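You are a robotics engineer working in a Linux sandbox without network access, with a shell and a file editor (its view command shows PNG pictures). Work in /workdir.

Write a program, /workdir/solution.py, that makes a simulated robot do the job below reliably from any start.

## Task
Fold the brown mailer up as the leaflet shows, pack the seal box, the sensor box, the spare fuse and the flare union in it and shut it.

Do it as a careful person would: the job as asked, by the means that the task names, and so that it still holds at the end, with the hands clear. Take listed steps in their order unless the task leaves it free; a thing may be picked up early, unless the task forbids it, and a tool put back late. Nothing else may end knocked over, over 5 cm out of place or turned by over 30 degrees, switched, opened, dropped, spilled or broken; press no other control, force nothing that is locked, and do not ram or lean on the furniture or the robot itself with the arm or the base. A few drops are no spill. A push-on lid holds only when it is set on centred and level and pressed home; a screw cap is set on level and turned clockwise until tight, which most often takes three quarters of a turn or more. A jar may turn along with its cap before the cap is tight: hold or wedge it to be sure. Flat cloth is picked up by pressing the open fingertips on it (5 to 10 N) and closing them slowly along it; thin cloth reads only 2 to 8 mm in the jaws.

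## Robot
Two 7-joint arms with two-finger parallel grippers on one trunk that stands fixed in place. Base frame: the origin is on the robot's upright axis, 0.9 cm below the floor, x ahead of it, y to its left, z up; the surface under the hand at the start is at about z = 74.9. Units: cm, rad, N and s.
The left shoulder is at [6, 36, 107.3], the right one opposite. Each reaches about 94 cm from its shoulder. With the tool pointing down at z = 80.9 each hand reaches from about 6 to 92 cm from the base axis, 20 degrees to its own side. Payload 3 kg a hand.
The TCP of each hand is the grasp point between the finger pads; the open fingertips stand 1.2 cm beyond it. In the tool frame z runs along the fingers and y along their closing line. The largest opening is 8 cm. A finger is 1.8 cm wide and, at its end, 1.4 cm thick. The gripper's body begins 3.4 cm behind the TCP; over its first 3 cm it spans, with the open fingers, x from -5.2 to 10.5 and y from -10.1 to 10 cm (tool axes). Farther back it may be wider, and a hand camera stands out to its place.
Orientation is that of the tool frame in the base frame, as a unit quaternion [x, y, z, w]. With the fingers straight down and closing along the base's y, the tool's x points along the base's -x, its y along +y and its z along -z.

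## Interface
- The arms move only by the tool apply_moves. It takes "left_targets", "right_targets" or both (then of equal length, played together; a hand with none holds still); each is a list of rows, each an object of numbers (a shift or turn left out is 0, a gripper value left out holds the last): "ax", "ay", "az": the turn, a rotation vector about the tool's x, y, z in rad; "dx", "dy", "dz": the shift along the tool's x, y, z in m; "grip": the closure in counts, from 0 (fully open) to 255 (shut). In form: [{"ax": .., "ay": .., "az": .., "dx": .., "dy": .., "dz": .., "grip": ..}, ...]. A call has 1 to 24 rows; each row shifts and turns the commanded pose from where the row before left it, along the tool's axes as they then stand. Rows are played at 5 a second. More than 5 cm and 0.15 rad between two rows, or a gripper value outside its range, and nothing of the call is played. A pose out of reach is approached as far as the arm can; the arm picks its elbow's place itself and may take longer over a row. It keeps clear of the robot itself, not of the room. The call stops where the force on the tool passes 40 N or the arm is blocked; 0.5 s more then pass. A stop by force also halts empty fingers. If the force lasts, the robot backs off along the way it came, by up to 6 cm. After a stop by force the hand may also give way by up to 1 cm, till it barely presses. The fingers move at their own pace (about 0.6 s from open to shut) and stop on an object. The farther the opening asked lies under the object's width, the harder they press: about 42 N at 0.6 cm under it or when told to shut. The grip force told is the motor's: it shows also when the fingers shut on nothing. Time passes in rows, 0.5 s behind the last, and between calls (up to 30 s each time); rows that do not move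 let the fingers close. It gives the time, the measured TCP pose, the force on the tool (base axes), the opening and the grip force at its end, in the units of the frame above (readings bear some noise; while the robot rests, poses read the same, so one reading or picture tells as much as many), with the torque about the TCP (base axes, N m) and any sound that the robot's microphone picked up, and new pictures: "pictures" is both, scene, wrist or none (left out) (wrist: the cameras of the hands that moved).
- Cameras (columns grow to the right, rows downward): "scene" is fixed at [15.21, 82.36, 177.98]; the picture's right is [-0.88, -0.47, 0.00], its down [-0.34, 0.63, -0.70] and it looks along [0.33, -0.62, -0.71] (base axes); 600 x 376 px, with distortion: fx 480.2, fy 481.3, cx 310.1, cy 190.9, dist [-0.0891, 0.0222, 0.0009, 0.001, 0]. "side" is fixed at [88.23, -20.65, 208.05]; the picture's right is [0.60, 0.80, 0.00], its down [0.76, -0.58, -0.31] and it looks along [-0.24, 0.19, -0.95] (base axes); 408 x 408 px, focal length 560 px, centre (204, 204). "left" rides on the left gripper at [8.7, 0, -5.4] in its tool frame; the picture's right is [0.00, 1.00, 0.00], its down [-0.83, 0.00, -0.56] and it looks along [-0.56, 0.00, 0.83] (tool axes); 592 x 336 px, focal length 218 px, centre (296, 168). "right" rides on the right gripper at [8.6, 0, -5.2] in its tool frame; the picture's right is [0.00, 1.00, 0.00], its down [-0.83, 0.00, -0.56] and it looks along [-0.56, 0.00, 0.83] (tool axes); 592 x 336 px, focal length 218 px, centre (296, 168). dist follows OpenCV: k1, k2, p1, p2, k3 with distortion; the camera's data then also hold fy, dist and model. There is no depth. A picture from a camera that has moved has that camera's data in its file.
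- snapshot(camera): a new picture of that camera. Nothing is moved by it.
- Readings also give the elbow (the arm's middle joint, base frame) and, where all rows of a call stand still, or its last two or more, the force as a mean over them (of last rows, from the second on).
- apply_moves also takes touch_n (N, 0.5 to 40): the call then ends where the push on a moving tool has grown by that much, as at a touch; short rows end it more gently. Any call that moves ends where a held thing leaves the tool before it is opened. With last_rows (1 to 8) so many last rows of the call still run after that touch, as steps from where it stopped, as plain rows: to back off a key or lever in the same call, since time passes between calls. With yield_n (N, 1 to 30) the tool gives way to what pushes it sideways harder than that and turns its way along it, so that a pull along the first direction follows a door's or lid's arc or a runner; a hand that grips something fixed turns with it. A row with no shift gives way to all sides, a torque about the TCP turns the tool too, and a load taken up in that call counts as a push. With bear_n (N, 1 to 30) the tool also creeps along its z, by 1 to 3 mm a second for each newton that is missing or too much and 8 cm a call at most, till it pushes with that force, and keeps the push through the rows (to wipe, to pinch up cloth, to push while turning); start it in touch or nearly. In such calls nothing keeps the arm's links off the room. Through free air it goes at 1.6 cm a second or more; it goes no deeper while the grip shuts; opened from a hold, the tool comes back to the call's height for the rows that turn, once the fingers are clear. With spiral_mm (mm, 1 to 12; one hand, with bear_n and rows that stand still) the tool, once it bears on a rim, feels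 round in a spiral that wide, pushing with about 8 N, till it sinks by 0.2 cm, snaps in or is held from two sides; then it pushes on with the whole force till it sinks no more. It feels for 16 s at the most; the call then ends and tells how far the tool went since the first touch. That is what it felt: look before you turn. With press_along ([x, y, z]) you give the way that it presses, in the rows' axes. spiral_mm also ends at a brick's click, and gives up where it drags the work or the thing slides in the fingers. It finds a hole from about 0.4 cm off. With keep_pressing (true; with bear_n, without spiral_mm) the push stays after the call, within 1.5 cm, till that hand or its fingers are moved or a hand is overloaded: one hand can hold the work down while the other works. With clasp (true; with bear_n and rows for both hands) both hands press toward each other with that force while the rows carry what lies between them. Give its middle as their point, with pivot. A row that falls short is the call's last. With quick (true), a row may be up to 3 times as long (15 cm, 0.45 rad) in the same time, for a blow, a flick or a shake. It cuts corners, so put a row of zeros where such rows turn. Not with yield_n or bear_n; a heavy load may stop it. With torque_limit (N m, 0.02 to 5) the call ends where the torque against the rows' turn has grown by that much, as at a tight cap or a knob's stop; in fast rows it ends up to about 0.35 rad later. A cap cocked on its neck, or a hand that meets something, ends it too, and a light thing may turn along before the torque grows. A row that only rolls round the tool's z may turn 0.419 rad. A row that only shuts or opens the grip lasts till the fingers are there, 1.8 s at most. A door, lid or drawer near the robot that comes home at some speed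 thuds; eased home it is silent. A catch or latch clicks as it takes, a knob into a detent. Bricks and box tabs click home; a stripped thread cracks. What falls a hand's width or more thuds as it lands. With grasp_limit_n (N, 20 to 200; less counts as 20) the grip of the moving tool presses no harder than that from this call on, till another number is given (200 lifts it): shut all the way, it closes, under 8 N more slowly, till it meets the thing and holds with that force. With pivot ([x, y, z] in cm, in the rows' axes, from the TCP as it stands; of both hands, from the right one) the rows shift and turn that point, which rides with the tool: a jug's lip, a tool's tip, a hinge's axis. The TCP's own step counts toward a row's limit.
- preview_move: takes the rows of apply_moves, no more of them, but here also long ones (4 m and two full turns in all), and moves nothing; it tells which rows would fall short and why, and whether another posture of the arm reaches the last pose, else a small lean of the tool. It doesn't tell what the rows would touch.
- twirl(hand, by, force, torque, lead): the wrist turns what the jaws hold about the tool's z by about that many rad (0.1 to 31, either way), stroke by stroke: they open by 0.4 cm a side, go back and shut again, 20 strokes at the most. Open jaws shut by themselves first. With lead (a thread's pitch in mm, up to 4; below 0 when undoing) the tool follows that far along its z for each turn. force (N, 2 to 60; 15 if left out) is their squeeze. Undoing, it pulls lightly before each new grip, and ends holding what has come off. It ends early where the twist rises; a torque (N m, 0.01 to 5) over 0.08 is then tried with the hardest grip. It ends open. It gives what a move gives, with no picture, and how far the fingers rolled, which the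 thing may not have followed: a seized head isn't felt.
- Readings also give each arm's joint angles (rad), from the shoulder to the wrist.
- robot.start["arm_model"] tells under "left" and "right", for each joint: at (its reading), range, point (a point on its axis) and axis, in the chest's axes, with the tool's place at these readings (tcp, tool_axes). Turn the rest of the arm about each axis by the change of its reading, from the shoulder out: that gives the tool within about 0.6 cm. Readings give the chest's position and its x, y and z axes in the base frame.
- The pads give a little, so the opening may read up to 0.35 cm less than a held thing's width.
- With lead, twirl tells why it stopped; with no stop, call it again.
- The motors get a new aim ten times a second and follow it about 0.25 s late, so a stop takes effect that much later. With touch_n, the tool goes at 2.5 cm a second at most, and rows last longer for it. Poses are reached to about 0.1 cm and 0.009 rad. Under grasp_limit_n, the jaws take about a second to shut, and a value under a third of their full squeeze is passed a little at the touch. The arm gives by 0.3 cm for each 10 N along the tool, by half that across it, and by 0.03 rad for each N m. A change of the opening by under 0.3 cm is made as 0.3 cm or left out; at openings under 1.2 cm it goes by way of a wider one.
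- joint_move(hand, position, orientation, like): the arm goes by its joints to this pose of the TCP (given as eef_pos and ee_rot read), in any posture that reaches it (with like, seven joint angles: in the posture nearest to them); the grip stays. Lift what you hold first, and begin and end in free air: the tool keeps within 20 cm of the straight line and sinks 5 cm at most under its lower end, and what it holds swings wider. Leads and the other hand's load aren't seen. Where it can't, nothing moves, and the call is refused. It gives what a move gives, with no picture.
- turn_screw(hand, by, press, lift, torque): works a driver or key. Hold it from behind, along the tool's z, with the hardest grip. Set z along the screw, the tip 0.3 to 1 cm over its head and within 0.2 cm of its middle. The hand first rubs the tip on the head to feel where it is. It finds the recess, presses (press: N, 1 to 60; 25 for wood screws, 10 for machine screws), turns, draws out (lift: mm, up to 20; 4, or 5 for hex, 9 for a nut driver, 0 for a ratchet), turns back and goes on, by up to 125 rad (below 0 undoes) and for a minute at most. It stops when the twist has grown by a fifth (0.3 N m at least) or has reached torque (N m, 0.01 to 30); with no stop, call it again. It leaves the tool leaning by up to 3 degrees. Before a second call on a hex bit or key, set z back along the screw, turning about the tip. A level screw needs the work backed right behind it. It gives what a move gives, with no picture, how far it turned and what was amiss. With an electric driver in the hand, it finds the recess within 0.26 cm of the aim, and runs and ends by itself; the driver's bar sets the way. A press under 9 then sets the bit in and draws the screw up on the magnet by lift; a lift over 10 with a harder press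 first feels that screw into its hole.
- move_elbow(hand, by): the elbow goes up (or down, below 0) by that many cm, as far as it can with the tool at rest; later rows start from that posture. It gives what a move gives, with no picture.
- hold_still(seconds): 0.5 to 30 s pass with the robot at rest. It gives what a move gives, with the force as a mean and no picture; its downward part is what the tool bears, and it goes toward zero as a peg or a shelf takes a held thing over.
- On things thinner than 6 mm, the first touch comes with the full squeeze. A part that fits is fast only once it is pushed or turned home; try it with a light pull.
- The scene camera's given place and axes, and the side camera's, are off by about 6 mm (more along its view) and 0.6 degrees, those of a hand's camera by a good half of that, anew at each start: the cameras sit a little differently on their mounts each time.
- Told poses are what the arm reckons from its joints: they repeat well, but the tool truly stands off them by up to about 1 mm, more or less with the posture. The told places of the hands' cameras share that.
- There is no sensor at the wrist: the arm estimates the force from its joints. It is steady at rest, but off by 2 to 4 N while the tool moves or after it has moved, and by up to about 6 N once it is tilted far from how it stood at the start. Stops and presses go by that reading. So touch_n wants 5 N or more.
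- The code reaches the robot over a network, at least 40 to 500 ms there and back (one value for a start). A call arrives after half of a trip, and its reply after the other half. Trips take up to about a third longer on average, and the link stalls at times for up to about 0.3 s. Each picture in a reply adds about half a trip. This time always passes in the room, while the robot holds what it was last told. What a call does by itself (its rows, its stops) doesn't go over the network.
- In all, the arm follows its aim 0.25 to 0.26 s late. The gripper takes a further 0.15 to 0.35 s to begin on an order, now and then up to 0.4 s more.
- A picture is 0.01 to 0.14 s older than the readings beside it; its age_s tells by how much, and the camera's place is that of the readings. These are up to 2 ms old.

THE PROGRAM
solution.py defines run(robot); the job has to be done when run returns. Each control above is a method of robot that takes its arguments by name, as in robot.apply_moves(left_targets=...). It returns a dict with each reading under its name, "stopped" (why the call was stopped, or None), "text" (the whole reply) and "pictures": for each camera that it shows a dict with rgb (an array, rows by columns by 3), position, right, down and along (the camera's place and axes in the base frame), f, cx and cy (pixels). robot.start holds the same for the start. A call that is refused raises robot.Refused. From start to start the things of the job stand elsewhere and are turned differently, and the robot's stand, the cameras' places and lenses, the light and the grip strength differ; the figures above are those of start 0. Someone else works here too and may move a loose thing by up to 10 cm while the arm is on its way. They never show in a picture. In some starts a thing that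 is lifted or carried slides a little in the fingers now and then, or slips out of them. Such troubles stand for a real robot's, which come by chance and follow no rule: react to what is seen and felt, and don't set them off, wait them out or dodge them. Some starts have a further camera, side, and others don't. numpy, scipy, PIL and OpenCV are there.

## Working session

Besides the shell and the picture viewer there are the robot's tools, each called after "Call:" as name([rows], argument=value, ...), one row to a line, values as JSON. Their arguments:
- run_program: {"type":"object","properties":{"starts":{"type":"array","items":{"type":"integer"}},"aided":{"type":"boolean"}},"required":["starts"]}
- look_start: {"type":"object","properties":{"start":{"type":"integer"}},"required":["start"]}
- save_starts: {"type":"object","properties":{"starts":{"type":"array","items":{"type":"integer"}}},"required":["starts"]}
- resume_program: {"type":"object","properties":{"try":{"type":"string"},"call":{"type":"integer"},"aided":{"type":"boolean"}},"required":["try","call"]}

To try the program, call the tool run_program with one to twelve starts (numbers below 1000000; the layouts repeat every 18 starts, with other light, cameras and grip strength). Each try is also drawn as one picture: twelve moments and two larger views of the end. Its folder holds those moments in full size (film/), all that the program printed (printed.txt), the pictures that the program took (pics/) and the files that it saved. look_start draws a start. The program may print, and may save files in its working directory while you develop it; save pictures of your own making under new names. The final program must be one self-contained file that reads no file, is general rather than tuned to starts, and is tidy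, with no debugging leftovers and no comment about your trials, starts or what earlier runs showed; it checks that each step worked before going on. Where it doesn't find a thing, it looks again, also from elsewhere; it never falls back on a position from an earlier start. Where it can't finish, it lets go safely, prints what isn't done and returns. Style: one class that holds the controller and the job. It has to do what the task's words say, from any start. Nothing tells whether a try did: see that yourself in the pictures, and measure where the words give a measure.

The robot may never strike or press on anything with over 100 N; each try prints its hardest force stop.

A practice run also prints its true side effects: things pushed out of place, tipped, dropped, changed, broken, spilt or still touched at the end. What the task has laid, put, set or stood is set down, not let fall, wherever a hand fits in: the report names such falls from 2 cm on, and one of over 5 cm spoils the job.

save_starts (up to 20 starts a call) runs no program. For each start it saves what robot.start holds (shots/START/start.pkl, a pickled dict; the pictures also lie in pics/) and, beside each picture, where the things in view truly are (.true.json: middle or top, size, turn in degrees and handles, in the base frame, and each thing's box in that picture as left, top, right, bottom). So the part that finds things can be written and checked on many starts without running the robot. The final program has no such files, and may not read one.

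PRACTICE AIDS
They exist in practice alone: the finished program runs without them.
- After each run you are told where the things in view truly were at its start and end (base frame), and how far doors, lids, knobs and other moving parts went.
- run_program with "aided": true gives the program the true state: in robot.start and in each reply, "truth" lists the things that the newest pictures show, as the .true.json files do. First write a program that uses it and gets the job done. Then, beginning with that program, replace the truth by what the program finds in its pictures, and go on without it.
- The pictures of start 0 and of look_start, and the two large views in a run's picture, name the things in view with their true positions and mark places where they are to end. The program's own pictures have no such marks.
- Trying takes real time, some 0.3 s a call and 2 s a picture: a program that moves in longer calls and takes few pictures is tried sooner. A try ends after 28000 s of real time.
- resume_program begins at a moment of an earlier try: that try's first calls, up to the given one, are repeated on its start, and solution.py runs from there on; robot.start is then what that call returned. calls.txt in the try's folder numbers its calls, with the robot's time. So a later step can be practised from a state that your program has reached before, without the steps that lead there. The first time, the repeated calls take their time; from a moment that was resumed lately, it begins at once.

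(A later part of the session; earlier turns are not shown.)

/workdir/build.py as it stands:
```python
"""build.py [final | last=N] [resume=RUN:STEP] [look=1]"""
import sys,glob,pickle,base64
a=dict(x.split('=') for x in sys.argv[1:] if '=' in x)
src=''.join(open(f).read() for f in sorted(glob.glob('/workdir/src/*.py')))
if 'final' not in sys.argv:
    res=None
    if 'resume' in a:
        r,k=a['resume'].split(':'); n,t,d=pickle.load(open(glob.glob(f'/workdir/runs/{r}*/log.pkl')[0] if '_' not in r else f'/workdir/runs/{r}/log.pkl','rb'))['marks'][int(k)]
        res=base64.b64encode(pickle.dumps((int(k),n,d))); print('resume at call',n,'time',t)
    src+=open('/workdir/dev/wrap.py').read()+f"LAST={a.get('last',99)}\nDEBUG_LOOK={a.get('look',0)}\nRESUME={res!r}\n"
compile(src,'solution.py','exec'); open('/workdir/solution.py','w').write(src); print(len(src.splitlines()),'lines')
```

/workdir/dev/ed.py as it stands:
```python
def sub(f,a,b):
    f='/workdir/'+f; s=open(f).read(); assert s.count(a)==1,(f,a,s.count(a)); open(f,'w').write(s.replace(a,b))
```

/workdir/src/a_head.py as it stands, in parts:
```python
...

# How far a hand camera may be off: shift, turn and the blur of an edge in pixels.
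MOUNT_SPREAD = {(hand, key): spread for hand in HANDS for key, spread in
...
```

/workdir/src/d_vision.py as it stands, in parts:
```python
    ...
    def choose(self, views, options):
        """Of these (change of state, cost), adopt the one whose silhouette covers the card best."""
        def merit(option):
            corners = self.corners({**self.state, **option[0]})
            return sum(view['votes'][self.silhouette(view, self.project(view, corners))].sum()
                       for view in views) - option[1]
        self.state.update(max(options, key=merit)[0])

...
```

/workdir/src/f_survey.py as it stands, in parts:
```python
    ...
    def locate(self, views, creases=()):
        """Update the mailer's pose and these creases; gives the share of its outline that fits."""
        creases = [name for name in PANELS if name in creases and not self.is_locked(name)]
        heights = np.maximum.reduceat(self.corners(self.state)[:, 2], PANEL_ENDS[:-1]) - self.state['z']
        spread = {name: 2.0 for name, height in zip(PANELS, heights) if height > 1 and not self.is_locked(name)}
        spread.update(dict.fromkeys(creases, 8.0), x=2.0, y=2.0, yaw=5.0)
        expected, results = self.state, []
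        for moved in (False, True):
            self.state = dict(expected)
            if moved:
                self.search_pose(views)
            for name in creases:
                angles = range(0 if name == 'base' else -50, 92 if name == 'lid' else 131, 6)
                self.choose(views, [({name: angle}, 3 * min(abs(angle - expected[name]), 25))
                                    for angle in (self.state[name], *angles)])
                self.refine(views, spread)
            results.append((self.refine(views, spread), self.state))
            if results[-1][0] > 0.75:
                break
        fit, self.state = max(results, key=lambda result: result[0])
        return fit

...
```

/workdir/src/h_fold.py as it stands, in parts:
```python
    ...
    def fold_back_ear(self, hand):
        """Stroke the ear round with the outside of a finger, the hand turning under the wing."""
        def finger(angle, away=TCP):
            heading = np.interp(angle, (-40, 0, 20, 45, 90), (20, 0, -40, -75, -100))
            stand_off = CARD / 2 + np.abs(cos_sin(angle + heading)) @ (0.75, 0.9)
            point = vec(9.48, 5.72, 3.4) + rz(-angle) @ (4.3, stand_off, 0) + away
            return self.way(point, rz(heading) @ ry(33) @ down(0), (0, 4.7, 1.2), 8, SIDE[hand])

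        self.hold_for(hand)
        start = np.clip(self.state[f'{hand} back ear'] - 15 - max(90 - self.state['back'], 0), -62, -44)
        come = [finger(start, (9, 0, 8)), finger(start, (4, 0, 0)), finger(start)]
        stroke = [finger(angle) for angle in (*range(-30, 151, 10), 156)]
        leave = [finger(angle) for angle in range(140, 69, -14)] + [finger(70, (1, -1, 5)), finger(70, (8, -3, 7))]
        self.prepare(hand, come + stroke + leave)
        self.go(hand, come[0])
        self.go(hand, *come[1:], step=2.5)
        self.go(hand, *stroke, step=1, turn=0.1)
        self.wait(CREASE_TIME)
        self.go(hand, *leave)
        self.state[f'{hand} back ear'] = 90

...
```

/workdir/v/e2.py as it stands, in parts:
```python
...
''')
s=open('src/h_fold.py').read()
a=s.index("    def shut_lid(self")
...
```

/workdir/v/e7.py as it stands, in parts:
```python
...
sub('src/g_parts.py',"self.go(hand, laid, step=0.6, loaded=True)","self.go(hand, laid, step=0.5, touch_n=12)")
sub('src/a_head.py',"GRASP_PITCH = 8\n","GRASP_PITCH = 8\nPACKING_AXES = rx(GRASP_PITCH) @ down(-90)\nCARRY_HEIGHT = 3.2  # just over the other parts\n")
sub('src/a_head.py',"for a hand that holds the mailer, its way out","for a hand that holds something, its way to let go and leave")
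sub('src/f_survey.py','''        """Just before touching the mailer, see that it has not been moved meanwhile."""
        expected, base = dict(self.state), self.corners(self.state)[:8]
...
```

```bash
cd /workdir && python - <<'EOF'
import sys; sys.path.insert(0,'dev')
from ed import sub
sub('src/h_fold.py',"0), -62, -44)","0), -56, -44)")
sub('src/f_survey.py',"""                angles = range(0 if name == 'base' else -50, 92 if name == 'lid' else 131, 6)
                self.choose(views, [({name: angle}, 3 * min(abs(angle - expected[name]), 25))
                                    for angle in (self.state[name], *angles)])
""","""                low, high, weight = CREASE_SEARCH.get(name.split()[-1], CREASE_SEARCH['other'])
                self.choose(views, [({name: angle}, weight * abs(angle - expected[name]))
                                    for angle in (self.state[name], *range(low, high, 6))])
""")
sub('src/a_head.py',"""# How far a hand camera may be off""","""# For each kind of crease, the range of angles to look for and the weight of the expected one.
# An ear shows only as a sliver, and only while it sticks out, so the picture alone decides.
CREASE_SEARCH = {'base': (0, 131, 3), 'lid': (-50, 92, 3), 'ear': (-50, -19, 0), 'other': (-50, 131, 3)}

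# How far a hand camera may be off""")
EOF
cd dev && (python relocate_all.py 046 > ../v/r1.txt & python relocate_all.py 043_start13 043_start14 > ../v/r2.txt; wait; cat ../v/r1.txt ../v/r2.txt | sed 's/ b=[-0-9,(.)]*//g; s/ ?*f=[-0-9,]*//g; s/ l=[-0-9]*//g; s/ ?*[lr]w=[-0-9,]*//g'); cd ..; python build.py look=1
```

```text
212 ?rbe=-30,90 rbe=90,82 ?rfe=-37 rfe=91 ?lbe=90,82 lbe=90,88 ?lfe=-34 lfe=91 t=-2,-22 t=55,-21
213 ?rbe=-33,93 rbe=89,85 ?rfe=-36 rfe=90 ?lbe=90,84 lbe=-35,91 ?lfe=-34 lfe=91 t=-3,-22 t=71,-26
214 ?rbe=-31,93 rbe=89,83 ?rfe=-37 rfe=92 ?lbe=-26,82 lbe=-36,90 ?lfe=-35 lfe=91 t=-6,-19 t=56,-21
215 ?rbe=-28,88 rbe=91,82 ?rfe=-36 rfe=92 ?lbe=-50,83 lbe=-33,89 ?lfe=-34 lfe=91 t=-4,-19 t=59,-22
216 ?rbe=-29,93 rbe=89,84 ?rfe=-38 rfe=91 ?lbe=90,84 lbe=89,89 ?lfe=-35 lfe=91 t=-4,-22 t=57,-23
217 ?rbe=-30,92 rbe=90,83 ?rfe=-37 rfe=91 ?lbe=90,83 lbe=89,90 ?lfe=-35 lfe=91 t=-5,-22 t=58,-27
136 ?rbe=-32,92 rbe=89,85 ?rfe=-36 rfe=91 ?lbe=90,90 lbe=89,90 ?lfe=-36 lfe=90 t=-5,-21 t=55,-21
137 ?rbe=-30,91 rbe=90,84 ?rfe=-37 rfe=91 ?lbe=90,90 lbe=89,90 ?lfe=-34 lfe=91 t=-2,-22 t=54,-21
138 ?rbe=-30,93 rbe=89,84 ?rfe=-36 rfe=91 ?lbe=90,90 lbe=89,90 ?lfe=-35 lfe=91 t=-3,-21 t=54,-20
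140 ?rbe=-29,92 rbe=90,84 ?rfe=-36 rfe=91 ?lbe=90,90 lbe=89,90 ?lfe=-35 lfe=90 t=-5,-22 t=64,-24
141 ?rbe=-29,91 rbe=90,82 ?rfe=-37 rfe=90 ?lbe=90,90 lbe=89,90 ?lfe=-35 lfe=91 t=-3,-21 t=65,-23
142 ?rbe=-30,94 rbe=89,86 ?rfe=-36 rfe=91 ?lbe=90,90 lbe=90,90 ?lfe=-35 lfe=90 t=-6,-20 t=52,-19
143 ?rbe=-29,89 rbe=90,82 ?rfe=-35 rfe=91 ?lbe=90,90 lbe=90,90 ?lfe=-34 lfe=91 t=-4,-21 t=52,-19
144 ?rbe=-30,94 rbe=89,83 ?rfe=-38 rfe=91 ?lbe=90,90 lbe=89,90 ?lfe=-35 lfe=91 t=-4,-22 t=65,-25
146 ?rbe=-30,93 rbe=89,84 ?rfe=-37 rfe=91 ?lbe=90,90 lbe=89,90 ?lfe=-36 lfe=90 t=-5,-21 t=53,-19
1588 lines
```

Call:
run_program(starts=[212,213,214,215,216,217,218,219], aided=true)

```text
start 212: the program ran to its end; ended at 1046 s after 484 calls; force stops 0; side effects: none; picture: runs/048_start212/film.png
truly, at the start (base frame, cm): brown mailer middle [67.0, -4.6, 75.1], turned -21.0 degrees; seal box middle [61.7, 34.0, 75.9], turned -10.0 degrees; brown mailer inside top [67.1, -4.3, 75.2], turned -21.0 degrees; sensor box middle [76.8, 30.2, 75.8], turned 28.0 degrees; spare fuse middle [66.8, -31.6, 76.1], turned -37.0 degrees; flare union middle [53.6, -28.2, 75.8], turned 49.0 degrees; brown mailer front wall middle [64.0, -12.7, 75.1], turned to 0.0 degrees (shut 90.0, open 0.0); brown mailer right front ear middle [75.2, -16.8, 75.1], turned to -0.0 degrees (shut 90.0, open 0.0); brown mailer left lid wing middle [62.8, 15.2, 75.1], turned to 0.0 degrees (shut 90.0, open 0.0); brown mailer left front ear middle [52.8, -8.4, 75.1], turned to -0.0 degrees (shut 90.0, open 0.0); brown mailer left back ear middle [58.7, 7.5, 75.1], turned to 0.0 degrees (shut 90.0, open 0.0); brown mailer right outer wall middle [79.0, -9.1, 75.1], turned to -0.0 degrees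 (shut 90.0, open 0.0); brown mailer tuck flap middle [75.8, 18.9, 75.1], turned to -0.0 degrees (shut 90.0, open 0.0); brown mailer right wall top middle [82.0, -10.3, 75.1], turned to 0.0 degrees (shut 90.0, open 0.0); brown mailer left outer wall middle [55.0, -0.2, 75.1], turned to -0.0 degrees (shut 90.0, open 0.0); brown mailer lid middle [73.0, 11.3, 75.1], turned to -0.0 degrees (shut 90.0, open 0.0)
truly, at the end (base frame, cm): brown mailer middle [54.7, 0.0, 75.1], turned -91.0 degrees; seal box middle [55.1, 5.2, 76.2], turned 0.0 degrees; brown mailer inside top [55.1, 0.0, 75.2], turned -91.0 degrees; sensor box middle [55.1, -2.6, 76.1], turned -1.0 degrees; spare fuse middle [54.7, 1.2, 76.4], turned -1.0 degrees; flare union middle [55.2, -6.1, 76.1], turned -1.0 degrees; brown mailer right wall top middle [54.6, -9.5, 81.0], turned to 88.4 degrees (shut 90.0, open 0.0); brown mailer left wall top middle [54.8, 9.5, 81.0], turned to 88.8 degrees (shut 90.0, open 0.0); brown mailer right outer wall middle [54.6, -9.9, 78.0], turned to 89.5 degrees (shut 90.0, open 0.0); brown mailer left outer wall middle [54.8, 9.8, 78.0], turned to 89.5 degrees (shut 90.0, open 0.0); brown mailer right lid wing middle [54.7, -8.5, 78.6], turned to 96.0 degrees (shut 90.0, open 0.0); brown mailer right inner wall middle [54.6, -9.2, 78.1], turned to 90.9 degrees (shut 90.0, open 0.0); brown mailer right front ear middle [51.4, -9.5, 77.9], turned to 89.5 degrees (shut 90.0, open 0.0); brown mailer left lid wing middle [54.9, 8.5, 78.6], turned to 96.1 degrees (shut 90.0, open 0.0); brown mailer left inner wall middle [54.8, 9.1, 78.1], turned to 90.5 degrees (shut 90.0, open 0.0); brown mailer left front ear middle [51.6, 9.5, 77.9], turned to 89.5 degrees (shut 90.0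, open 0.0)
truly, parts that move: brown mailer front wall turns from 90 (shut) to 0 (open) degrees: 0 at the start, 0 to 157.3 on the way, 89.4 at the end; brown mailer right front ear turns from 90 (shut) to 0 (open) degrees: -0 at the start, -66.7 to 150.7 on the way, 89.5 at the end; brown mailer left lid wing turns from 90 (shut) to 0 (open) degrees: 0 at the start, -0.1 to 172 on the way, 96.1 at the end; brown mailer left front ear turns from 90 (shut) to 0 (open) degrees: -0 at the start, -63.1 to 148.4 on the way, 89.5 at the end; brown mailer left back ear turns from 90 (shut) to 0 (open) degrees: 0 at the start, -53 to 152.2 on the way, 89.5 at the end; brown mailer right outer wall turns from 90 (shut) to 0 (open) degrees: -0 at the start, -0 to 90.5 on the way, 89.5 at the end; brown mailer tuck flap turns from 90 (shut) to 0 (open) degrees: -0 at the start, -2.7 to 109.9 on the way, 88.1 at the end; brown mailer right wall top turns from 90 (shut) to 0 (open) degrees: 0 at the start, 0 to 99.2 on the way, 88.4 at the end
While trying to clear the table: the sensor box is not in the fingers
The mailer is folded, packed and shut.

start 213: the program ran to its end; ended at 962 s after 476 calls; force stops 2, the hardest at 48 N; side effects: none; picture: runs/048_start213/film.png
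truly, at the start (base frame, cm): brown mailer middle [55.8, 0.0, 73.3], turned -130.0 degrees; seal box middle [56.6, 26.6, 74.0], turned 91.0 degrees; brown mailer inside top [56.1, -0.2, 73.5], turned -130.0 degrees; sensor box middle [76.9, 28.3, 74.0], turned 139.0 degrees; spare fuse middle [46.3, -31.1, 74.4], turned -119.0 degrees; flare union middle [67.2, -38.1, 74.2], turned -117.0 degrees; brown mailer right lid wing middle [62.0, -19.3, 73.3], turned to 0.0 degrees (shut 90.0, open 0.0); brown mailer right back ear middle [54.6, -14.6, 73.3], turned to 0.0 degrees (shut 90.0, open 0.0); brown mailer lid middle [68.9, -10.9, 73.3], turned to -0.0 degrees (shut 90.0, open 0.0); brown mailer back wall middle [62.4, -5.5, 73.3], turned to -0.0 degrees (shut 90.0, open 0.0); brown mailer right outer wall middle [47.6, -9.8, 73.3], turned to -0.0 degrees (shut 90.0, open 0.0); brown mailer right wall top middle [45.5, -12.3, 73.3], turned to 0.0 degrees (shut 90.0, open 0.0); brown mailer tuck flap middle [75.1, -16.1, 73.3], turned to -0.0 degrees (shut 90.0, open 0.0); brown mailer right inner wall middle [43.4, -14.7, 73.3], turned to 0.0 degrees (shut 90.0, open 0.0); brown mailer left inner wall middle [68.3, 14.8, 73.3], turned to 0.0 degrees (shut 90.0, open 0.0); brown mailer left wall top middle [66.2, 12.4, 73.3], turned to 0.0 degrees (shut 90.0, open 0.0)
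truly, at the end (base frame, cm): brown mailer middle [54.7, -1.2, 73.3], turned -90.0 degrees; seal box middle [55.4, 4.0, 74.3], turned 179.0 degrees; brown mailer inside top [55.1, -1.2, 73.5], turned -90.0 degrees; sensor box middle [55.2, -4.4, 74.3], turned 180.0 degrees; spare fuse middle [55.5, -0.5, 74.7], turned -180.0 degrees; brown mailer right wall top middle [54.7, -10.8, 79.2], turned to 88.2 degrees (shut 90.0, open 0.0); brown mailer left wall top middle [54.7, 8.3, 79.2], turned to 88.2 degrees (shut 90.0, open 0.0); brown mailer right outer wall middle [54.7, -11.1, 76.3], turned to 89.5 degrees (shut 90.0, open 0.0); brown mailer right lid wing middle [54.8, -9.7, 76.8], turned to 95.6 degrees (shut 90.0, open 0.0); brown mailer right inner wall middle [54.7, -10.4, 76.3], turned to 91.1 degrees (shut 90.0, open 0.0); brown mailer right front ear middle [51.5, -10.7, 76.2], turned to 89.5 degrees (shut 90.0, open 0.0); brown mailer left outer wall middle [54.7, 8.6, 76.3], turned to 89.5 degrees (shut 90.0, open 0.0); brown mailer right back ear middle [57.8, -10.8, 76.1], turned to 89.5 degrees (shut 90.0, open 0.0); brown mailer left lid wing middle [54.8, 7.2, 76.8], turned to 95.6 degrees (shut 90.0, open 0.0); brown mailer left inner wall middle [54.7, 7.9, 76.3], turned to 91.1 degrees (shut 90.0, open 0.0); brown mailer left front ear middle [51.6, 8.3, 76.2], turned to 89.5 degrees (shut 90.0, open 0.0)
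truly, parts that move: brown mailer right lid wing turns from 90 (shut) to 0 (open) degrees: 0 at the start, 0 to 172 on the way, 95.6 at the end; brown mailer right back ear turns from 90 (shut) to 0 (open) degrees: 0 at the start, -51.1 to 150.1 on the way, 89.5 at the end; brown mailer lid turns from 90 (shut) to 0 (open) degrees: -0 at the start, -40.9 to 91.4 on the way, 91.4 at the end; brown mailer back wall turns from 90 (shut) to 0 (open) degrees: -0 at the start, -0 to 153.9 on the way, 91 at the end; brown mailer right outer wall turns from 90 (shut) to 0 (open) degrees: -0 at the start, -0 to 90.5 on the way, 89.5 at the end; brown mailer right wall top turns from 90 (shut) to 0 (open) degrees: 0 at the start, -0.1 to 99.1 on the way, 88.2 at the end; brown mailer tuck flap turns from 90 (shut) to 0 (open) degrees: -0 at the start, -2.7 to 110.5 on the way, 88.1 at the end; brown mailer right inner wall turns from 90 (shut) to 0 (open) degrees: 0 at the start, 0 to 110 on the way, 91.1 at the end
While trying to lock the left side: stopped in row 6 (left hand): the force on the tool passed its limit at 48 N (the readings are from after the stop); the commanded pose is now the measured one
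The mailer is folded, packed and shut.

start 214: the program ran to its end; ended at 867 s after 431 calls; force stops 0; side effects: none; picture: runs/048_start214/film.png
truly, at the start (base frame, cm): brown mailer middle [57.0, 19.2, 73.7], turned -134.0 degrees; seal box middle [46.0, 37.6, 74.4], turned -149.0 degrees; brown mailer inside top [57.3, 19.0, 73.8], turned -134.0 degrees; sensor box middle [41.5, 49.0, 74.5], turned 46.0 degrees; spare fuse middle [79.2, -9.0, 74.7], turned 109.0 degrees; flare union middle [68.9, -9.9, 74.5], turned 175.0 degrees; brown mailer front wall middle [50.8, 25.2, 73.7], turned to 0.0 degrees (shut 90.0, open 0.0); brown mailer left front ear middle [59.3, 33.7, 73.7], turned to -0.0 degrees (shut 90.0, open 0.0); brown mailer right front ear middle [42.6, 16.5, 73.7], turned to -0.0 degrees (shut 90.0, open 0.0); brown mailer left outer wall middle [65.9, 28.4, 73.7], turned to -0.0 degrees (shut 90.0, open 0.0); brown mailer right lid wing middle [61.8, -0.5, 73.7], turned to 0.0 degrees (shut 90.0, open 0.0); brown mailer left wall top middle [68.2, 30.8, 73.7], turned to 0.0 degrees (shut 90.0, open 0.0); brown mailer right outer wall middle [48.1, 10.0, 73.7], turned to -0.0 degrees (shut 90.0, open 0.0); brown mailer right back ear middle [54.8, 4.7, 73.7], turned to 0.0 degrees (shut 90.0, open 0.0); brown mailer left inner wall middle [70.4, 33.1, 73.7], turned to 0.0 degrees (shut 90.0, open 0.0); brown mailer right wall top middle [45.8, 7.7, 73.7], turned to 0.0 degrees (shut 90.0, open 0.0)
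truly, at the end (base frame, cm): brown mailer middle [54.6, 3.9, 73.7], turned -89.0 degrees; brown mailer inside top [55.0, 3.9, 73.8], turned -89.0 degrees; sensor box middle [55.0, 0.7, 74.8], turned 0.0 degrees; spare fuse middle [55.0, 4.5, 75.0], turned -179.0 degrees; flare union middle [55.3, -2.6, 74.8], turned -176.0 degrees; brown mailer left wall top middle [54.5, 13.4, 79.6], turned to 88.7 degrees (shut 90.0, open 0.0); brown mailer right wall top middle [54.8, -5.6, 79.6], turned to 89.1 degrees (shut 90.0, open 0.0); brown mailer left outer wall middle [54.5, 13.8, 76.6], turned to 89.5 degrees (shut 90.0, open 0.0); brown mailer left lid wing middle [54.6, 12.4, 77.2], turned to 95.4 degrees (shut 90.0, open 0.0); brown mailer left inner wall middle [54.5, 13.0, 76.7], turned to 90.6 degrees (shut 90.0, open 0.0); brown mailer left front ear middle [51.3, 13.4, 76.5], turned to 89.5 degrees (shut 90.0, open 0.0); brown mailer left back ear middle [57.6, 13.5, 76.4], turned to 89.5 degrees (shut 90.0, open 0.0); brown mailer right outer wall middle [54.8, -5.9, 76.6], turned to 89.5 degrees (shut 90.0, open 0.0); brown mailer right lid wing middle [54.8, -4.6, 77.2], turned to 94.9 degrees (shut 90.0, open 0.0); brown mailer right front ear middle [51.6, -5.6, 76.5], turned to 89.5 degrees (shut 90.0, open 0.0); brown mailer right inner wall middle [54.8, -5.2, 76.7], turned to 90.2 degrees (shut 90.0, open 0.0)
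truly, parts that move: brown mailer front wall turns from 90 (shut) to 0 (open) degrees: 0 at the start, 0 to 157.5 on the way, 89.3 at the end; brown mailer left front ear turns from 90 (shut) to 0 (open) degrees: -0 at the start, -63.3 to 150 on the way, 89.5 at the end; brown mailer right front ear turns from 90 (shut) to 0 (open) degrees: -0 at the start, -67.3 to 150 on the way, 89.5 at the end; brown mailer left outer wall turns from 90 (shut) to 0 (open) degrees: -0 at the start, -0 to 90.5 on the way, 89.5 at the end; brown mailer right lid wing turns from 90 (shut) to 0 (open) degrees: 0 at the start, 0 to 172 on the way, 94.9 at the end; brown mailer left wall top turns from 90 (shut) to 0 (open) degrees: 0 at the start, -0.2 to 99.1 on the way, 88.7 at the end; brown mailer right outer wall turns from 90 (shut) to 0 (open) degrees: -0 at the start, -0 to 90.5 on the way, 89.5 at the end; brown mailer right back ear turns from 90 (shut) to 0 (open) degrees: 0 at the start, -51.7 to 151.3 on the way, 89.5 at the end
The mailer is folded, packed and shut.

start 215: the program ran to its end; ended at 918 s after 461 calls; force stops 0; side effects: none; picture: runs/048_start215/film.png
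truly, at the start (base frame, cm): brown mailer middle [60.6, 22.9, 74.2], turned -161.0 degrees; seal box middle [54.7, 40.6, 75.1], turned -85.0 degrees; brown mailer inside top [60.7, 22.5, 74.4], turned -161.0 degrees; sensor box middle [62.7, 41.8, 75.0], turned 33.0 degrees; spare fuse middle [57.2, -11.4, 75.3], turned 165.0 degrees; flare union middle [80.9, 1.7, 75.1], turned -177.0 degrees; brown mailer right lid wing middle [55.7, 3.2, 74.2], turned to 0.0 degrees (shut 90.0, open 0.0); brown mailer right back ear middle [51.9, 11.1, 74.2], turned to 0.0 degrees (shut 90.0, open 0.0); brown mailer right front ear middle [46.5, 27.1, 74.2], turned to -0.0 degrees (shut 90.0, open 0.0); brown mailer front wall middle [57.8, 31.0, 74.2], turned to 0.0 degrees (shut 90.0, open 0.0); brown mailer tuck flap middle [68.6, -0.9, 74.2], turned to -0.0 degrees (shut 90.0, open 0.0); brown mailer lid middle [66.0, 6.7, 74.2], turned to -0.0 degrees (shut 90.0, open 0.0); brown mailer right inner wall middle [42.3, 16.8, 74.2], turned to 0.0 degrees (shut 90.0, open 0.0); brown mailer right wall top middle [45.3, 17.8, 74.2], turned to 0.0 degrees (shut 90.0, open 0.0); brown mailer right outer wall middle [48.4, 18.8, 74.2], turned to -0.0 degrees (shut 90.0, open 0.0); brown mailer back wall middle [63.3, 14.7, 74.2], turned to -0.0 degrees (shut 90.0, open 0.0)
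truly, at the end (base frame, cm): brown mailer middle [54.3, 3.9, 74.2], turned -91.0 degrees; seal box middle [54.7, 9.2, 75.4], turned -1.0 degrees; brown mailer inside top [54.7, 3.9, 74.4], turned -91.0 degrees; sensor box middle [54.5, 1.0, 75.3], turned -1.0 degrees; spare fuse middle [54.4, 4.8, 75.6], turned 180.0 degrees; flare union middle [54.5, -2.1, 75.4], turned 179.0 degrees; brown mailer left wall top middle [54.4, 13.4, 80.2], turned to 88.0 degrees (shut 90.0, open 0.0); brown mailer right wall top middle [54.2, -5.6, 80.2], turned to 88.4 degrees (shut 90.0, open 0.0); brown mailer left outer wall middle [54.4, 13.7, 77.2], turned to 89.5 degrees (shut 90.0, open 0.0); brown mailer left lid wing middle [54.4, 12.4, 77.8], turned to 95.2 degrees (shut 90.0, open 0.0); brown mailer left inner wall middle [54.4, 13.0, 77.3], turned to 91.3 degrees (shut 90.0, open 0.0); brown mailer left front ear middle [51.2, 13.4, 77.1], turned to 89.5 degrees (shut 90.0, open 0.0); brown mailer left back ear middle [57.5, 13.4, 77.0], turned to 89.5 degrees (shut 90.0, open 0.0); brown mailer right outer wall middle [54.2, -6.0, 77.2], turned to 89.5 degrees (shut 90.0, open 0.0); brown mailer right lid wing middle [54.2, -4.6, 77.8], turned to 95.5 degrees (shut 90.0, open 0.0); brown mailer right inner wall middle [54.2, -5.3, 77.3], turned to 90.9 degrees (shut 90.0, open 0.0)
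truly, parts that move: brown mailer right lid wing turns from 90 (shut) to 0 (open) degrees: 0 at the start, 0 to 172 on the way, 95.5 at the end; brown mailer right back ear turns from 90 (shut) to 0 (open) degrees: 0 at the start, -53.8 to 151.4 on the way, 89.5 at the end; brown mailer right front ear turns from 90 (shut) to 0 (open) degrees: -0 at the start, -66.1 to 152.9 on the way, 89.5 at the end; brown mailer front wall turns from 90 (shut) to 0 (open) degrees: 0 at the start, 0 to 157.1 on the way, 89.4 at the end; brown mailer tuck flap turns from 90 (shut) to 0 (open) degrees: -0 at the start, -2.6 to 106.7 on the way, 88.2 at the end; brown mailer lid turns from 90 (shut) to 0 (open) degrees: -0 at the start, -39.3 to 91.4 on the way, 91.4 at the end; brown mailer right inner wall turns from 90 (shut) to 0 (open) degrees: 0 at the start, -0.1 to 108.5 on the way, 90.9 at the end; brown mailer right wall top turns from 90 (shut) to 0 (open) degrees: 0 at the start, -0.1 to 99.4 on the way, 88.4 at the end
The mailer is folded, packed and shut.

start 216: the program ran to its end; ended at 1052 s after 461 calls; force stops 0; side effects: none; picture: runs/048_start216/film.png
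truly, at the start (base frame, cm): brown mailer middle [43.8, -5.4, 75.0], turned -80.0 degrees; seal box middle [59.6, 18.1, 75.8], turned 28.0 degrees; brown mailer inside top [44.2, -5.3, 75.2], turned -80.0 degrees; sensor box middle [56.8, 30.5, 75.8], turned -178.0 degrees; spare fuse middle [64.4, -35.0, 76.1], turned -64.0 degrees; flare union middle [60.7, -22.6, 75.8], turned 119.0 degrees; brown mailer right wall top middle [46.5, -21.3, 75.0], turned to 0.0 degrees (shut 90.0, open 0.0); brown mailer right inner wall middle [47.1, -24.4, 75.0], turned to 0.0 degrees (shut 90.0, open 0.0); brown mailer right outer wall middle [46.0, -18.0, 75.0], turned to -0.0 degrees (shut 90.0, open 0.0); brown mailer right back ear middle [54.2, -15.8, 75.0], turned to 0.0 degrees (shut 90.0, open 0.0); brown mailer right front ear middle [37.5, -18.6, 75.0], turned to -0.0 degrees (shut 90.0, open 0.0); brown mailer left lid wing middle [58.9, 8.2, 75.0], turned to 0.0 degrees (shut 90.0, open 0.0); brown mailer right lid wing middle [62.5, -13.2, 75.0], turned to 0.0 degrees (shut 90.0, open 0.0); brown mailer back wall middle [52.3, -4.0, 75.0], turned to -0.0 degrees (shut 90.0, open 0.0); brown mailer front wall middle [35.4, -6.9, 75.0], turned to 0.0 degrees (shut 90.0, open 0.0); brown mailer left back ear middle [50.1, 7.8, 75.0], turned to 0.0 degrees (shut 90.0, open 0.0)
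truly, at the end (base frame, cm): brown mailer middle [54.7, -1.4, 75.0], turned -90.0 degrees; brown mailer inside top [55.1, -1.4, 75.2], turned -90.0 degrees; sensor box middle [55.1, -4.4, 76.1], turned -180.0 degrees; spare fuse middle [54.9, -0.7, 76.4], turned 0.0 degrees; flare union middle [55.6, -7.4, 76.3], turned -178.0 degrees; brown mailer right wall top middle [54.7, -10.9, 80.9], turned to 88.4 degrees (shut 90.0, open 0.0); brown mailer left wall top middle [54.8, 8.2, 80.9], turned to 87.8 degrees (shut 90.0, open 0.0); brown mailer right outer wall middle [54.7, -11.2, 78.0], turned to 89.5 degrees (shut 90.0, open 0.0); brown mailer right lid wing middle [54.7, -9.8, 78.5], turned to 96.2 degrees (shut 90.0, open 0.0); brown mailer right inner wall middle [54.7, -10.5, 78.1], turned to 90.9 degrees (shut 90.0, open 0.0); brown mailer right front ear middle [51.5, -10.9, 77.9], turned to 89.5 degrees (shut 90.0, open 0.0); brown mailer left outer wall middle [54.8, 8.5, 78.0], turned to 89.5 degrees (shut 90.0, open 0.0); brown mailer right back ear middle [57.8, -10.9, 77.8], turned to 89.5 degrees (shut 90.0, open 0.0); brown mailer left lid wing middle [54.9, 7.1, 78.5], turned to 96.0 degrees (shut 90.0, open 0.0); brown mailer left inner wall middle [54.8, 7.8, 78.1], turned to 91.5 degrees (shut 90.0, open 0.0); brown mailer left front ear middle [51.6, 8.2, 77.9], turned to 89.5 degrees (shut 90.0, open 0.0)
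truly, parts that move: brown mailer right wall top turns from 90 (shut) to 0 (open) degrees: 0 at the start, -0.1 to 99.3 on the way, 88.4 at the end; brown mailer right inner wall turns from 90 (shut) to 0 (open) degrees: 0 at the start, 0 to 107.5 on the way, 90.9 at the end; brown mailer right outer wall turns from 90 (shut) to 0 (open) degrees: -0 at the start, -0 to 90.5 on the way, 89.5 at the end; brown mailer right back ear turns from 90 (shut) to 0 (open) degrees: 0 at the start, -53.9 to 152.9 on the way, 89.5 at the end; brown mailer right front ear turns from 90 (shut) to 0 (open) degrees: -0 at the start, -67.7 to 150.5 on the way, 89.5 at the end; brown mailer left lid wing turns from 90 (shut) to 0 (open) degrees: 0 at the start, 0 to 172 on the way, 96 at the end; brown mailer right lid wing turns from 90 (shut) to 0 (open) degrees: 0 at the start, 0 to 172 on the way, 96.2 at the end; brown mailer back wall turns from 90 (shut) to 0 (open) degrees: -0 at the start, -0 to 154.6 on the way, 91 at the end
The mailer is folded, packed and shut.

start 217: the program ran to its end; ended at 924 s after 451 calls; force stops 0; side effects: none; picture: runs/048_start217/film.png
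truly, at the start (base frame, cm): brown mailer middle [54.2, 0.3, 73.7], turned -102.0 degrees; seal box middle [49.9, 41.9, 74.5], turned -70.0 degrees; brown mailer inside top [54.6, 0.3, 73.8], turned -102.0 degrees; sensor box middle [45.8, 23.8, 74.4], turned 123.0 degrees; spare fuse middle [39.8, -20.0, 74.7], turned -58.0 degrees; flare union middle [62.8, -25.7, 74.4], turned 22.0 degrees; brown mailer right inner wall middle [50.3, -18.6, 73.7], turned to 0.0 degrees (shut 90.0, open 0.0); brown mailer right wall top middle [50.9, -15.4, 73.7], turned to 0.0 degrees (shut 90.0, open 0.0); brown mailer right outer wall middle [51.6, -12.2, 73.7], turned to -0.0 degrees (shut 90.0, open 0.0); brown mailer right back ear middle [60.1, -13.1, 73.7], turned to 0.0 degrees (shut 90.0, open 0.0); brown mailer right front ear middle [43.5, -9.7, 73.7], turned to -0.0 degrees (shut 90.0, open 0.0); brown mailer right lid wing middle [68.8, -13.8, 73.7], turned to 0.0 degrees (shut 90.0, open 0.0); brown mailer left inner wall middle [58.2, 19.2, 73.7], turned to 0.0 degrees (shut 90.0, open 0.0); brown mailer left front ear middle [48.4, 13.8, 73.7], turned to -0.0 degrees (shut 90.0, open 0.0); brown mailer left wall top middle [57.5, 16.1, 73.7], turned to 0.0 degrees (shut 90.0, open 0.0); brown mailer left outer wall middle [56.8, 12.9, 73.7], turned to -0.0 degrees (shut 90.0, open 0.0)
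truly, at the end (base frame, cm): brown mailer middle [54.7, 0.2, 73.7], turned -89.0 degrees; seal box middle [55.2, 5.3, 74.8], turned 0.0 degrees; brown mailer inside top [55.1, 0.2, 73.8], turned -89.0 degrees; sensor box middle [55.3, -2.4, 74.7], turned -179.0 degrees; spare fuse middle [54.8, 1.4, 75.0], turned 2.0 degrees; flare union middle [55.4, -6.0, 74.7], turned 0.0 degrees; brown mailer right wall top middle [54.8, -9.3, 79.6], turned to 88.6 degrees (shut 90.0, open 0.0); brown mailer left wall top middle [54.6, 9.7, 79.6], turned to 88.1 degrees (shut 90.0, open 0.0); brown mailer right outer wall middle [54.8, -9.6, 76.7], turned to 89.5 degrees (shut 90.0, open 0.0); brown mailer left outer wall middle [54.6, 10.1, 76.7], turned to 89.5 degrees (shut 90.0, open 0.0); brown mailer left lid wing middle [54.7, 8.7, 77.2], turned to 95.8 degrees (shut 90.0, open 0.0); brown mailer right lid wing middle [54.8, -8.2, 77.2], turned to 97.0 degrees (shut 90.0, open 0.0); brown mailer right inner wall middle [54.8, -8.9, 76.7], turned to 90.7 degrees (shut 90.0, open 0.0); brown mailer right front ear middle [51.6, -9.3, 76.5], turned to 89.5 degrees (shut 90.0, open 0.0); brown mailer left inner wall middle [54.6, 9.4, 76.7], turned to 91.2 degrees (shut 90.0, open 0.0); brown mailer left front ear middle [51.4, 9.7, 76.5], turned to 89.5 degrees (shut 90.0, open 0.0)
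truly, parts that move: brown mailer right inner wall turns from 90 (shut) to 0 (open) degrees: 0 at the start, -0.1 to 104.9 on the way, 90.7 at the end; brown mailer right wall top turns from 90 (shut) to 0 (open) degrees: 0 at the start, 0 to 99.1 on the way, 88.6 at the end; brown mailer right outer wall turns from 90 (shut) to 0 (open) degrees: -0 at the start, -0 to 90.5 on the way, 89.5 at the end; brown mailer right back ear turns from 90 (shut) to 0 (open) degrees: 0 at the start, -51.9 to 152.9 on the way, 89.5 at the end; brown mailer right front ear turns from 90 (shut) to 0 (open) degrees: -0 at the start, -66.6 to 149.8 on the way, 89.5 at the end; brown mailer right lid wing turns from 90 (shut) to 0 (open) degrees: 0 at the start, 0 to 172 on the way, 97 at the end; brown mailer left inner wall turns from 90 (shut) to 0 (open) degrees: 0 at the start, 0 to 110.8 on the way, 91.2 at the end; brown mailer left front ear turns from 90 (shut) to 0 (open) degrees: -0 at the start, -63.5 to 151.1 on the way, 89.5 at the end
While trying to clear the table: stopped in row 4 (left hand): the held thing left the tool; the commanded pose is now the measured one
The mailer is folded, packed and shut.

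start 218: the program ran to its end; ended at 975 s after 458 calls; force stops 0; side effects: none; picture: runs/048_start218/film.png
truly, at the start (base frame, cm): brown mailer middle [65.0, 10.3, 74.9], turned 62.0 degrees; seal box middle [47.2, 38.8, 75.7], turned -83.0 degrees; brown mailer inside top [64.6, 10.4, 75.1], turned 62.0 degrees; sensor box middle [66.3, 49.9, 75.7], turned -21.0 degrees; spare fuse middle [65.0, -21.3, 76.0], turned 27.0 degrees; flare union middle [42.9, -22.8, 75.7], turned -54.0 degrees; brown mailer tuck flap middle [42.7, 21.9, 74.9], turned to -0.0 degrees (shut 90.0, open 0.0); brown mailer lid middle [49.9, 18.2, 74.9], turned to -0.0 degrees (shut 90.0, open 0.0); brown mailer right lid wing middle [54.8, 27.8, 74.9], turned to 0.0 degrees (shut 90.0, open 0.0); brown mailer back wall middle [57.3, 14.3, 74.9], turned to -0.0 degrees (shut 90.0, open 0.0); brown mailer right back ear middle [63.0, 24.8, 74.9], turned to 0.0 degrees (shut 90.0, open 0.0); brown mailer left lid wing middle [44.7, 8.6, 74.9], turned to 0.0 degrees (shut 90.0, open 0.0); brown mailer left inner wall middle [56.0, -6.9, 74.9], turned to 0.0 degrees (shut 90.0, open 0.0); brown mailer left back ear middle [51.9, 3.6, 74.9], turned to 0.0 degrees (shut 90.0, open 0.0); brown mailer left wall top middle [57.5, -4.0, 74.9], turned to 0.0 degrees (shut 90.0, open 0.0); brown mailer right outer wall middle [70.9, 21.6, 74.9], turned to -0.0 degrees (shut 90.0, open 0.0)
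truly, at the end (base frame, cm): brown mailer middle [54.4, 1.2, 74.9], turned -91.0 degrees; seal box middle [54.9, 6.4, 76.0], turned -2.0 degrees; brown mailer inside top [54.8, 1.2, 75.1], turned -91.0 degrees; sensor box middle [54.8, -1.3, 76.0], turned 0.0 degrees; spare fuse middle [55.0, 2.7, 76.3], turned -1.0 degrees; flare union middle [55.0, -4.7, 76.1], turned 0.0 degrees; brown mailer left wall top middle [54.5, 10.8, 80.9], turned to 88.0 degrees (shut 90.0, open 0.0); brown mailer right wall top middle [54.3, -8.3, 80.8], turned to 89.1 degrees (shut 90.0, open 0.0); brown mailer left outer wall middle [54.5, 11.1, 77.9], turned to 89.5 degrees (shut 90.0, open 0.0); brown mailer left lid wing middle [54.6, 9.7, 78.5], turned to 96.2 degrees (shut 90.0, open 0.0); brown mailer left inner wall middle [54.5, 10.4, 78.0], turned to 91.3 degrees (shut 90.0, open 0.0); brown mailer left front ear middle [51.3, 10.8, 77.8], turned to 89.5 degrees (shut 90.0, open 0.0); brown mailer right outer wall middle [54.3, -8.6, 77.9], turned to 89.5 degrees (shut 90.0, open 0.0); brown mailer left back ear middle [57.6, 10.7, 77.7], turned to 89.5 degrees (shut 90.0, open 0.0); brown mailer right lid wing middle [54.3, -7.2, 78.5], turned to 96.3 degrees (shut 90.0, open 0.0); brown mailer right inner wall middle [54.3, -7.9, 78.0], turned to 90.2 degrees (shut 90.0, open 0.0)
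truly, parts that move: brown mailer tuck flap turns from 90 (shut) to 0 (open) degrees: -0 at the start, -2.6 to 109.8 on the way, 88.2 at the end; brown mailer lid turns from 90 (shut) to 0 (open) degrees: -0 at the start, -40.1 to 91.4 on the way, 91.4 at the end; brown mailer right lid wing turns from 90 (shut) to 0 (open) degrees: 0 at the start, 0 to 172 on the way, 96.3 at the end; brown mailer back wall turns from 90 (shut) to 0 (open) degrees: -0 at the start, -0 to 154.6 on the way, 91 at the end; brown mailer right back ear turns from 90 (shut) to 0 (open) degrees: 0 at the start, -53.7 to 152 on the way, 89.5 at the end; brown mailer left lid wing turns from 90 (shut) to 0 (open) degrees: 0 at the start, -1.2 to 172 on the way, 96.2 at the end; brown mailer left inner wall turns from 90 (shut) to 0 (open) degrees: 0 at the start, 0 to 110.4 on the way, 91.3 at the end; brown mailer left back ear turns from 90 (shut) to 0 (open) degrees: 0 at the start, -53.7 to 152.9 on the way, 89.5 at the end
The mailer is folded, packed and shut.

start 219: the program ran to its end; ended at 905 s after 449 calls; force stops 0; side effects: none; picture: runs/048_start219/film.png
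truly, at the start (base frame, cm): brown mailer middle [54.8, 4.7, 74.9], turned -79.0 degrees; seal box middle [71.0, 32.1, 75.7], turned 94.0 degrees; brown mailer inside top [55.2, 4.8, 75.1], turned -79.0 degrees; sensor box middle [61.3, 31.8, 75.7], turned 139.0 degrees; spare fuse middle [48.9, -26.6, 76.0], turned 58.0 degrees; flare union middle [68.4, -32.4, 75.7], turned 119.0 degrees; brown mailer left wall top middle [51.8, 20.5, 74.9], turned to 0.0 degrees (shut 90.0, open 0.0); brown mailer left inner wall middle [51.2, 23.7, 74.9], turned to 0.0 degrees (shut 90.0, open 0.0); brown mailer left outer wall middle [52.4, 17.3, 74.9], turned to -0.0 degrees (shut 90.0, open 0.0); brown mailer left front ear middle [44.2, 15.0, 74.9], turned to -0.0 degrees (shut 90.0, open 0.0); brown mailer left back ear middle [60.9, 18.1, 74.9], turned to 0.0 degrees (shut 90.0, open 0.0); brown mailer front wall middle [46.3, 3.2, 74.9], turned to 0.0 degrees (shut 90.0, open 0.0); brown mailer left lid wing middle [69.6, 18.6, 74.9], turned to 0.0 degrees (shut 90.0, open 0.0); brown mailer back wall middle [63.2, 6.3, 74.9], turned to -0.0 degrees (shut 90.0, open 0.0); brown mailer right inner wall middle [58.3, -14.2, 74.9], turned to 0.0 degrees (shut 90.0, open 0.0); brown mailer lid middle [71.5, 7.9, 74.9], turned to -0.0 degrees (shut 90.0, open 0.0)
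truly, at the end (base frame, cm): brown mailer middle [54.7, -0.1, 74.9], turned -89.0 degrees; seal box middle [55.2, 5.1, 76.0], turned -178.0 degrees; brown mailer inside top [55.1, -0.1, 75.1], turned -89.0 degrees; sensor box middle [55.3, -2.8, 76.0], turned -179.0 degrees; spare fuse middle [55.5, 1.1, 76.3], turned 1.0 degrees; brown mailer right wall top middle [54.8, -9.6, 80.8], turned to 88.2 degrees (shut 90.0, open 0.0); brown mailer left wall top middle [54.6, 9.5, 80.8], turned to 88.1 degrees (shut 90.0, open 0.0); brown mailer right outer wall middle [54.8, -9.9, 77.9], turned to 89.5 degrees (shut 90.0, open 0.0); brown mailer left outer wall middle [54.6, 9.8, 77.9], turned to 89.5 degrees (shut 90.0, open 0.0); brown mailer right lid wing middle [54.9, -8.6, 78.4], turned to 94.7 degrees (shut 90.0, open 0.0); brown mailer left lid wing middle [54.7, 8.4, 78.4], turned to 94.9 degrees (shut 90.0, open 0.0); brown mailer right inner wall middle [54.8, -9.2, 78.0], turned to 91.1 degrees (shut 90.0, open 0.0); brown mailer right front ear middle [51.6, -9.6, 77.8], turned to 89.5 degrees (shut 90.0, open 0.0); brown mailer left inner wall middle [54.6, 9.1, 78.0], turned to 91.2 degrees (shut 90.0, open 0.0); brown mailer left front ear middle [51.4, 9.4, 77.8], turned to 89.5 degrees (shut 90.0, open 0.0); brown mailer right back ear middle [57.9, -9.5, 77.7], turned to 89.5 degrees (shut 90.0, open 0.0)
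truly, parts that move: brown mailer left wall top turns from 90 (shut) to 0 (open) degrees: 0 at the start, -0.2 to 99.1 on the way, 88.1 at the end; brown mailer left inner wall turns from 90 (shut) to 0 (open) degrees: 0 at the start, 0 to 110.3 on the way, 91.2 at the end; brown mailer left outer wall turns from 90 (shut) to 0 (open) degrees: -0 at the start, -0 to 90.4 on the way, 89.5 at the end; brown mailer left front ear turns from 90 (shut) to 0 (open) degrees: -0 at the start, -63.1 to 150.8 on the way, 89.5 at the end; brown mailer left back ear turns from 90 (shut) to 0 (open) degrees: 0 at the start, -51.8 to 153.1 on the way, 89.5 at the end; brown mailer front wall turns from 90 (shut) to 0 (open) degrees: 0 at the start, 0 to 156.9 on the way, 89.3 at the end; brown mailer left lid wing turns from 90 (shut) to 0 (open) degrees: 0 at the start, 0 to 172 on the way, 94.9 at the end; brown mailer back wall turns from 90 (shut) to 0 (open) degrees: -0 at the start, -0 to 154 on the way, 91.1 at the end
While trying to clear the table: stopped in row 1 (left hand): the held thing left the tool; the commanded pose is now the measured one
The mailer is folded, packed and shut.
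```

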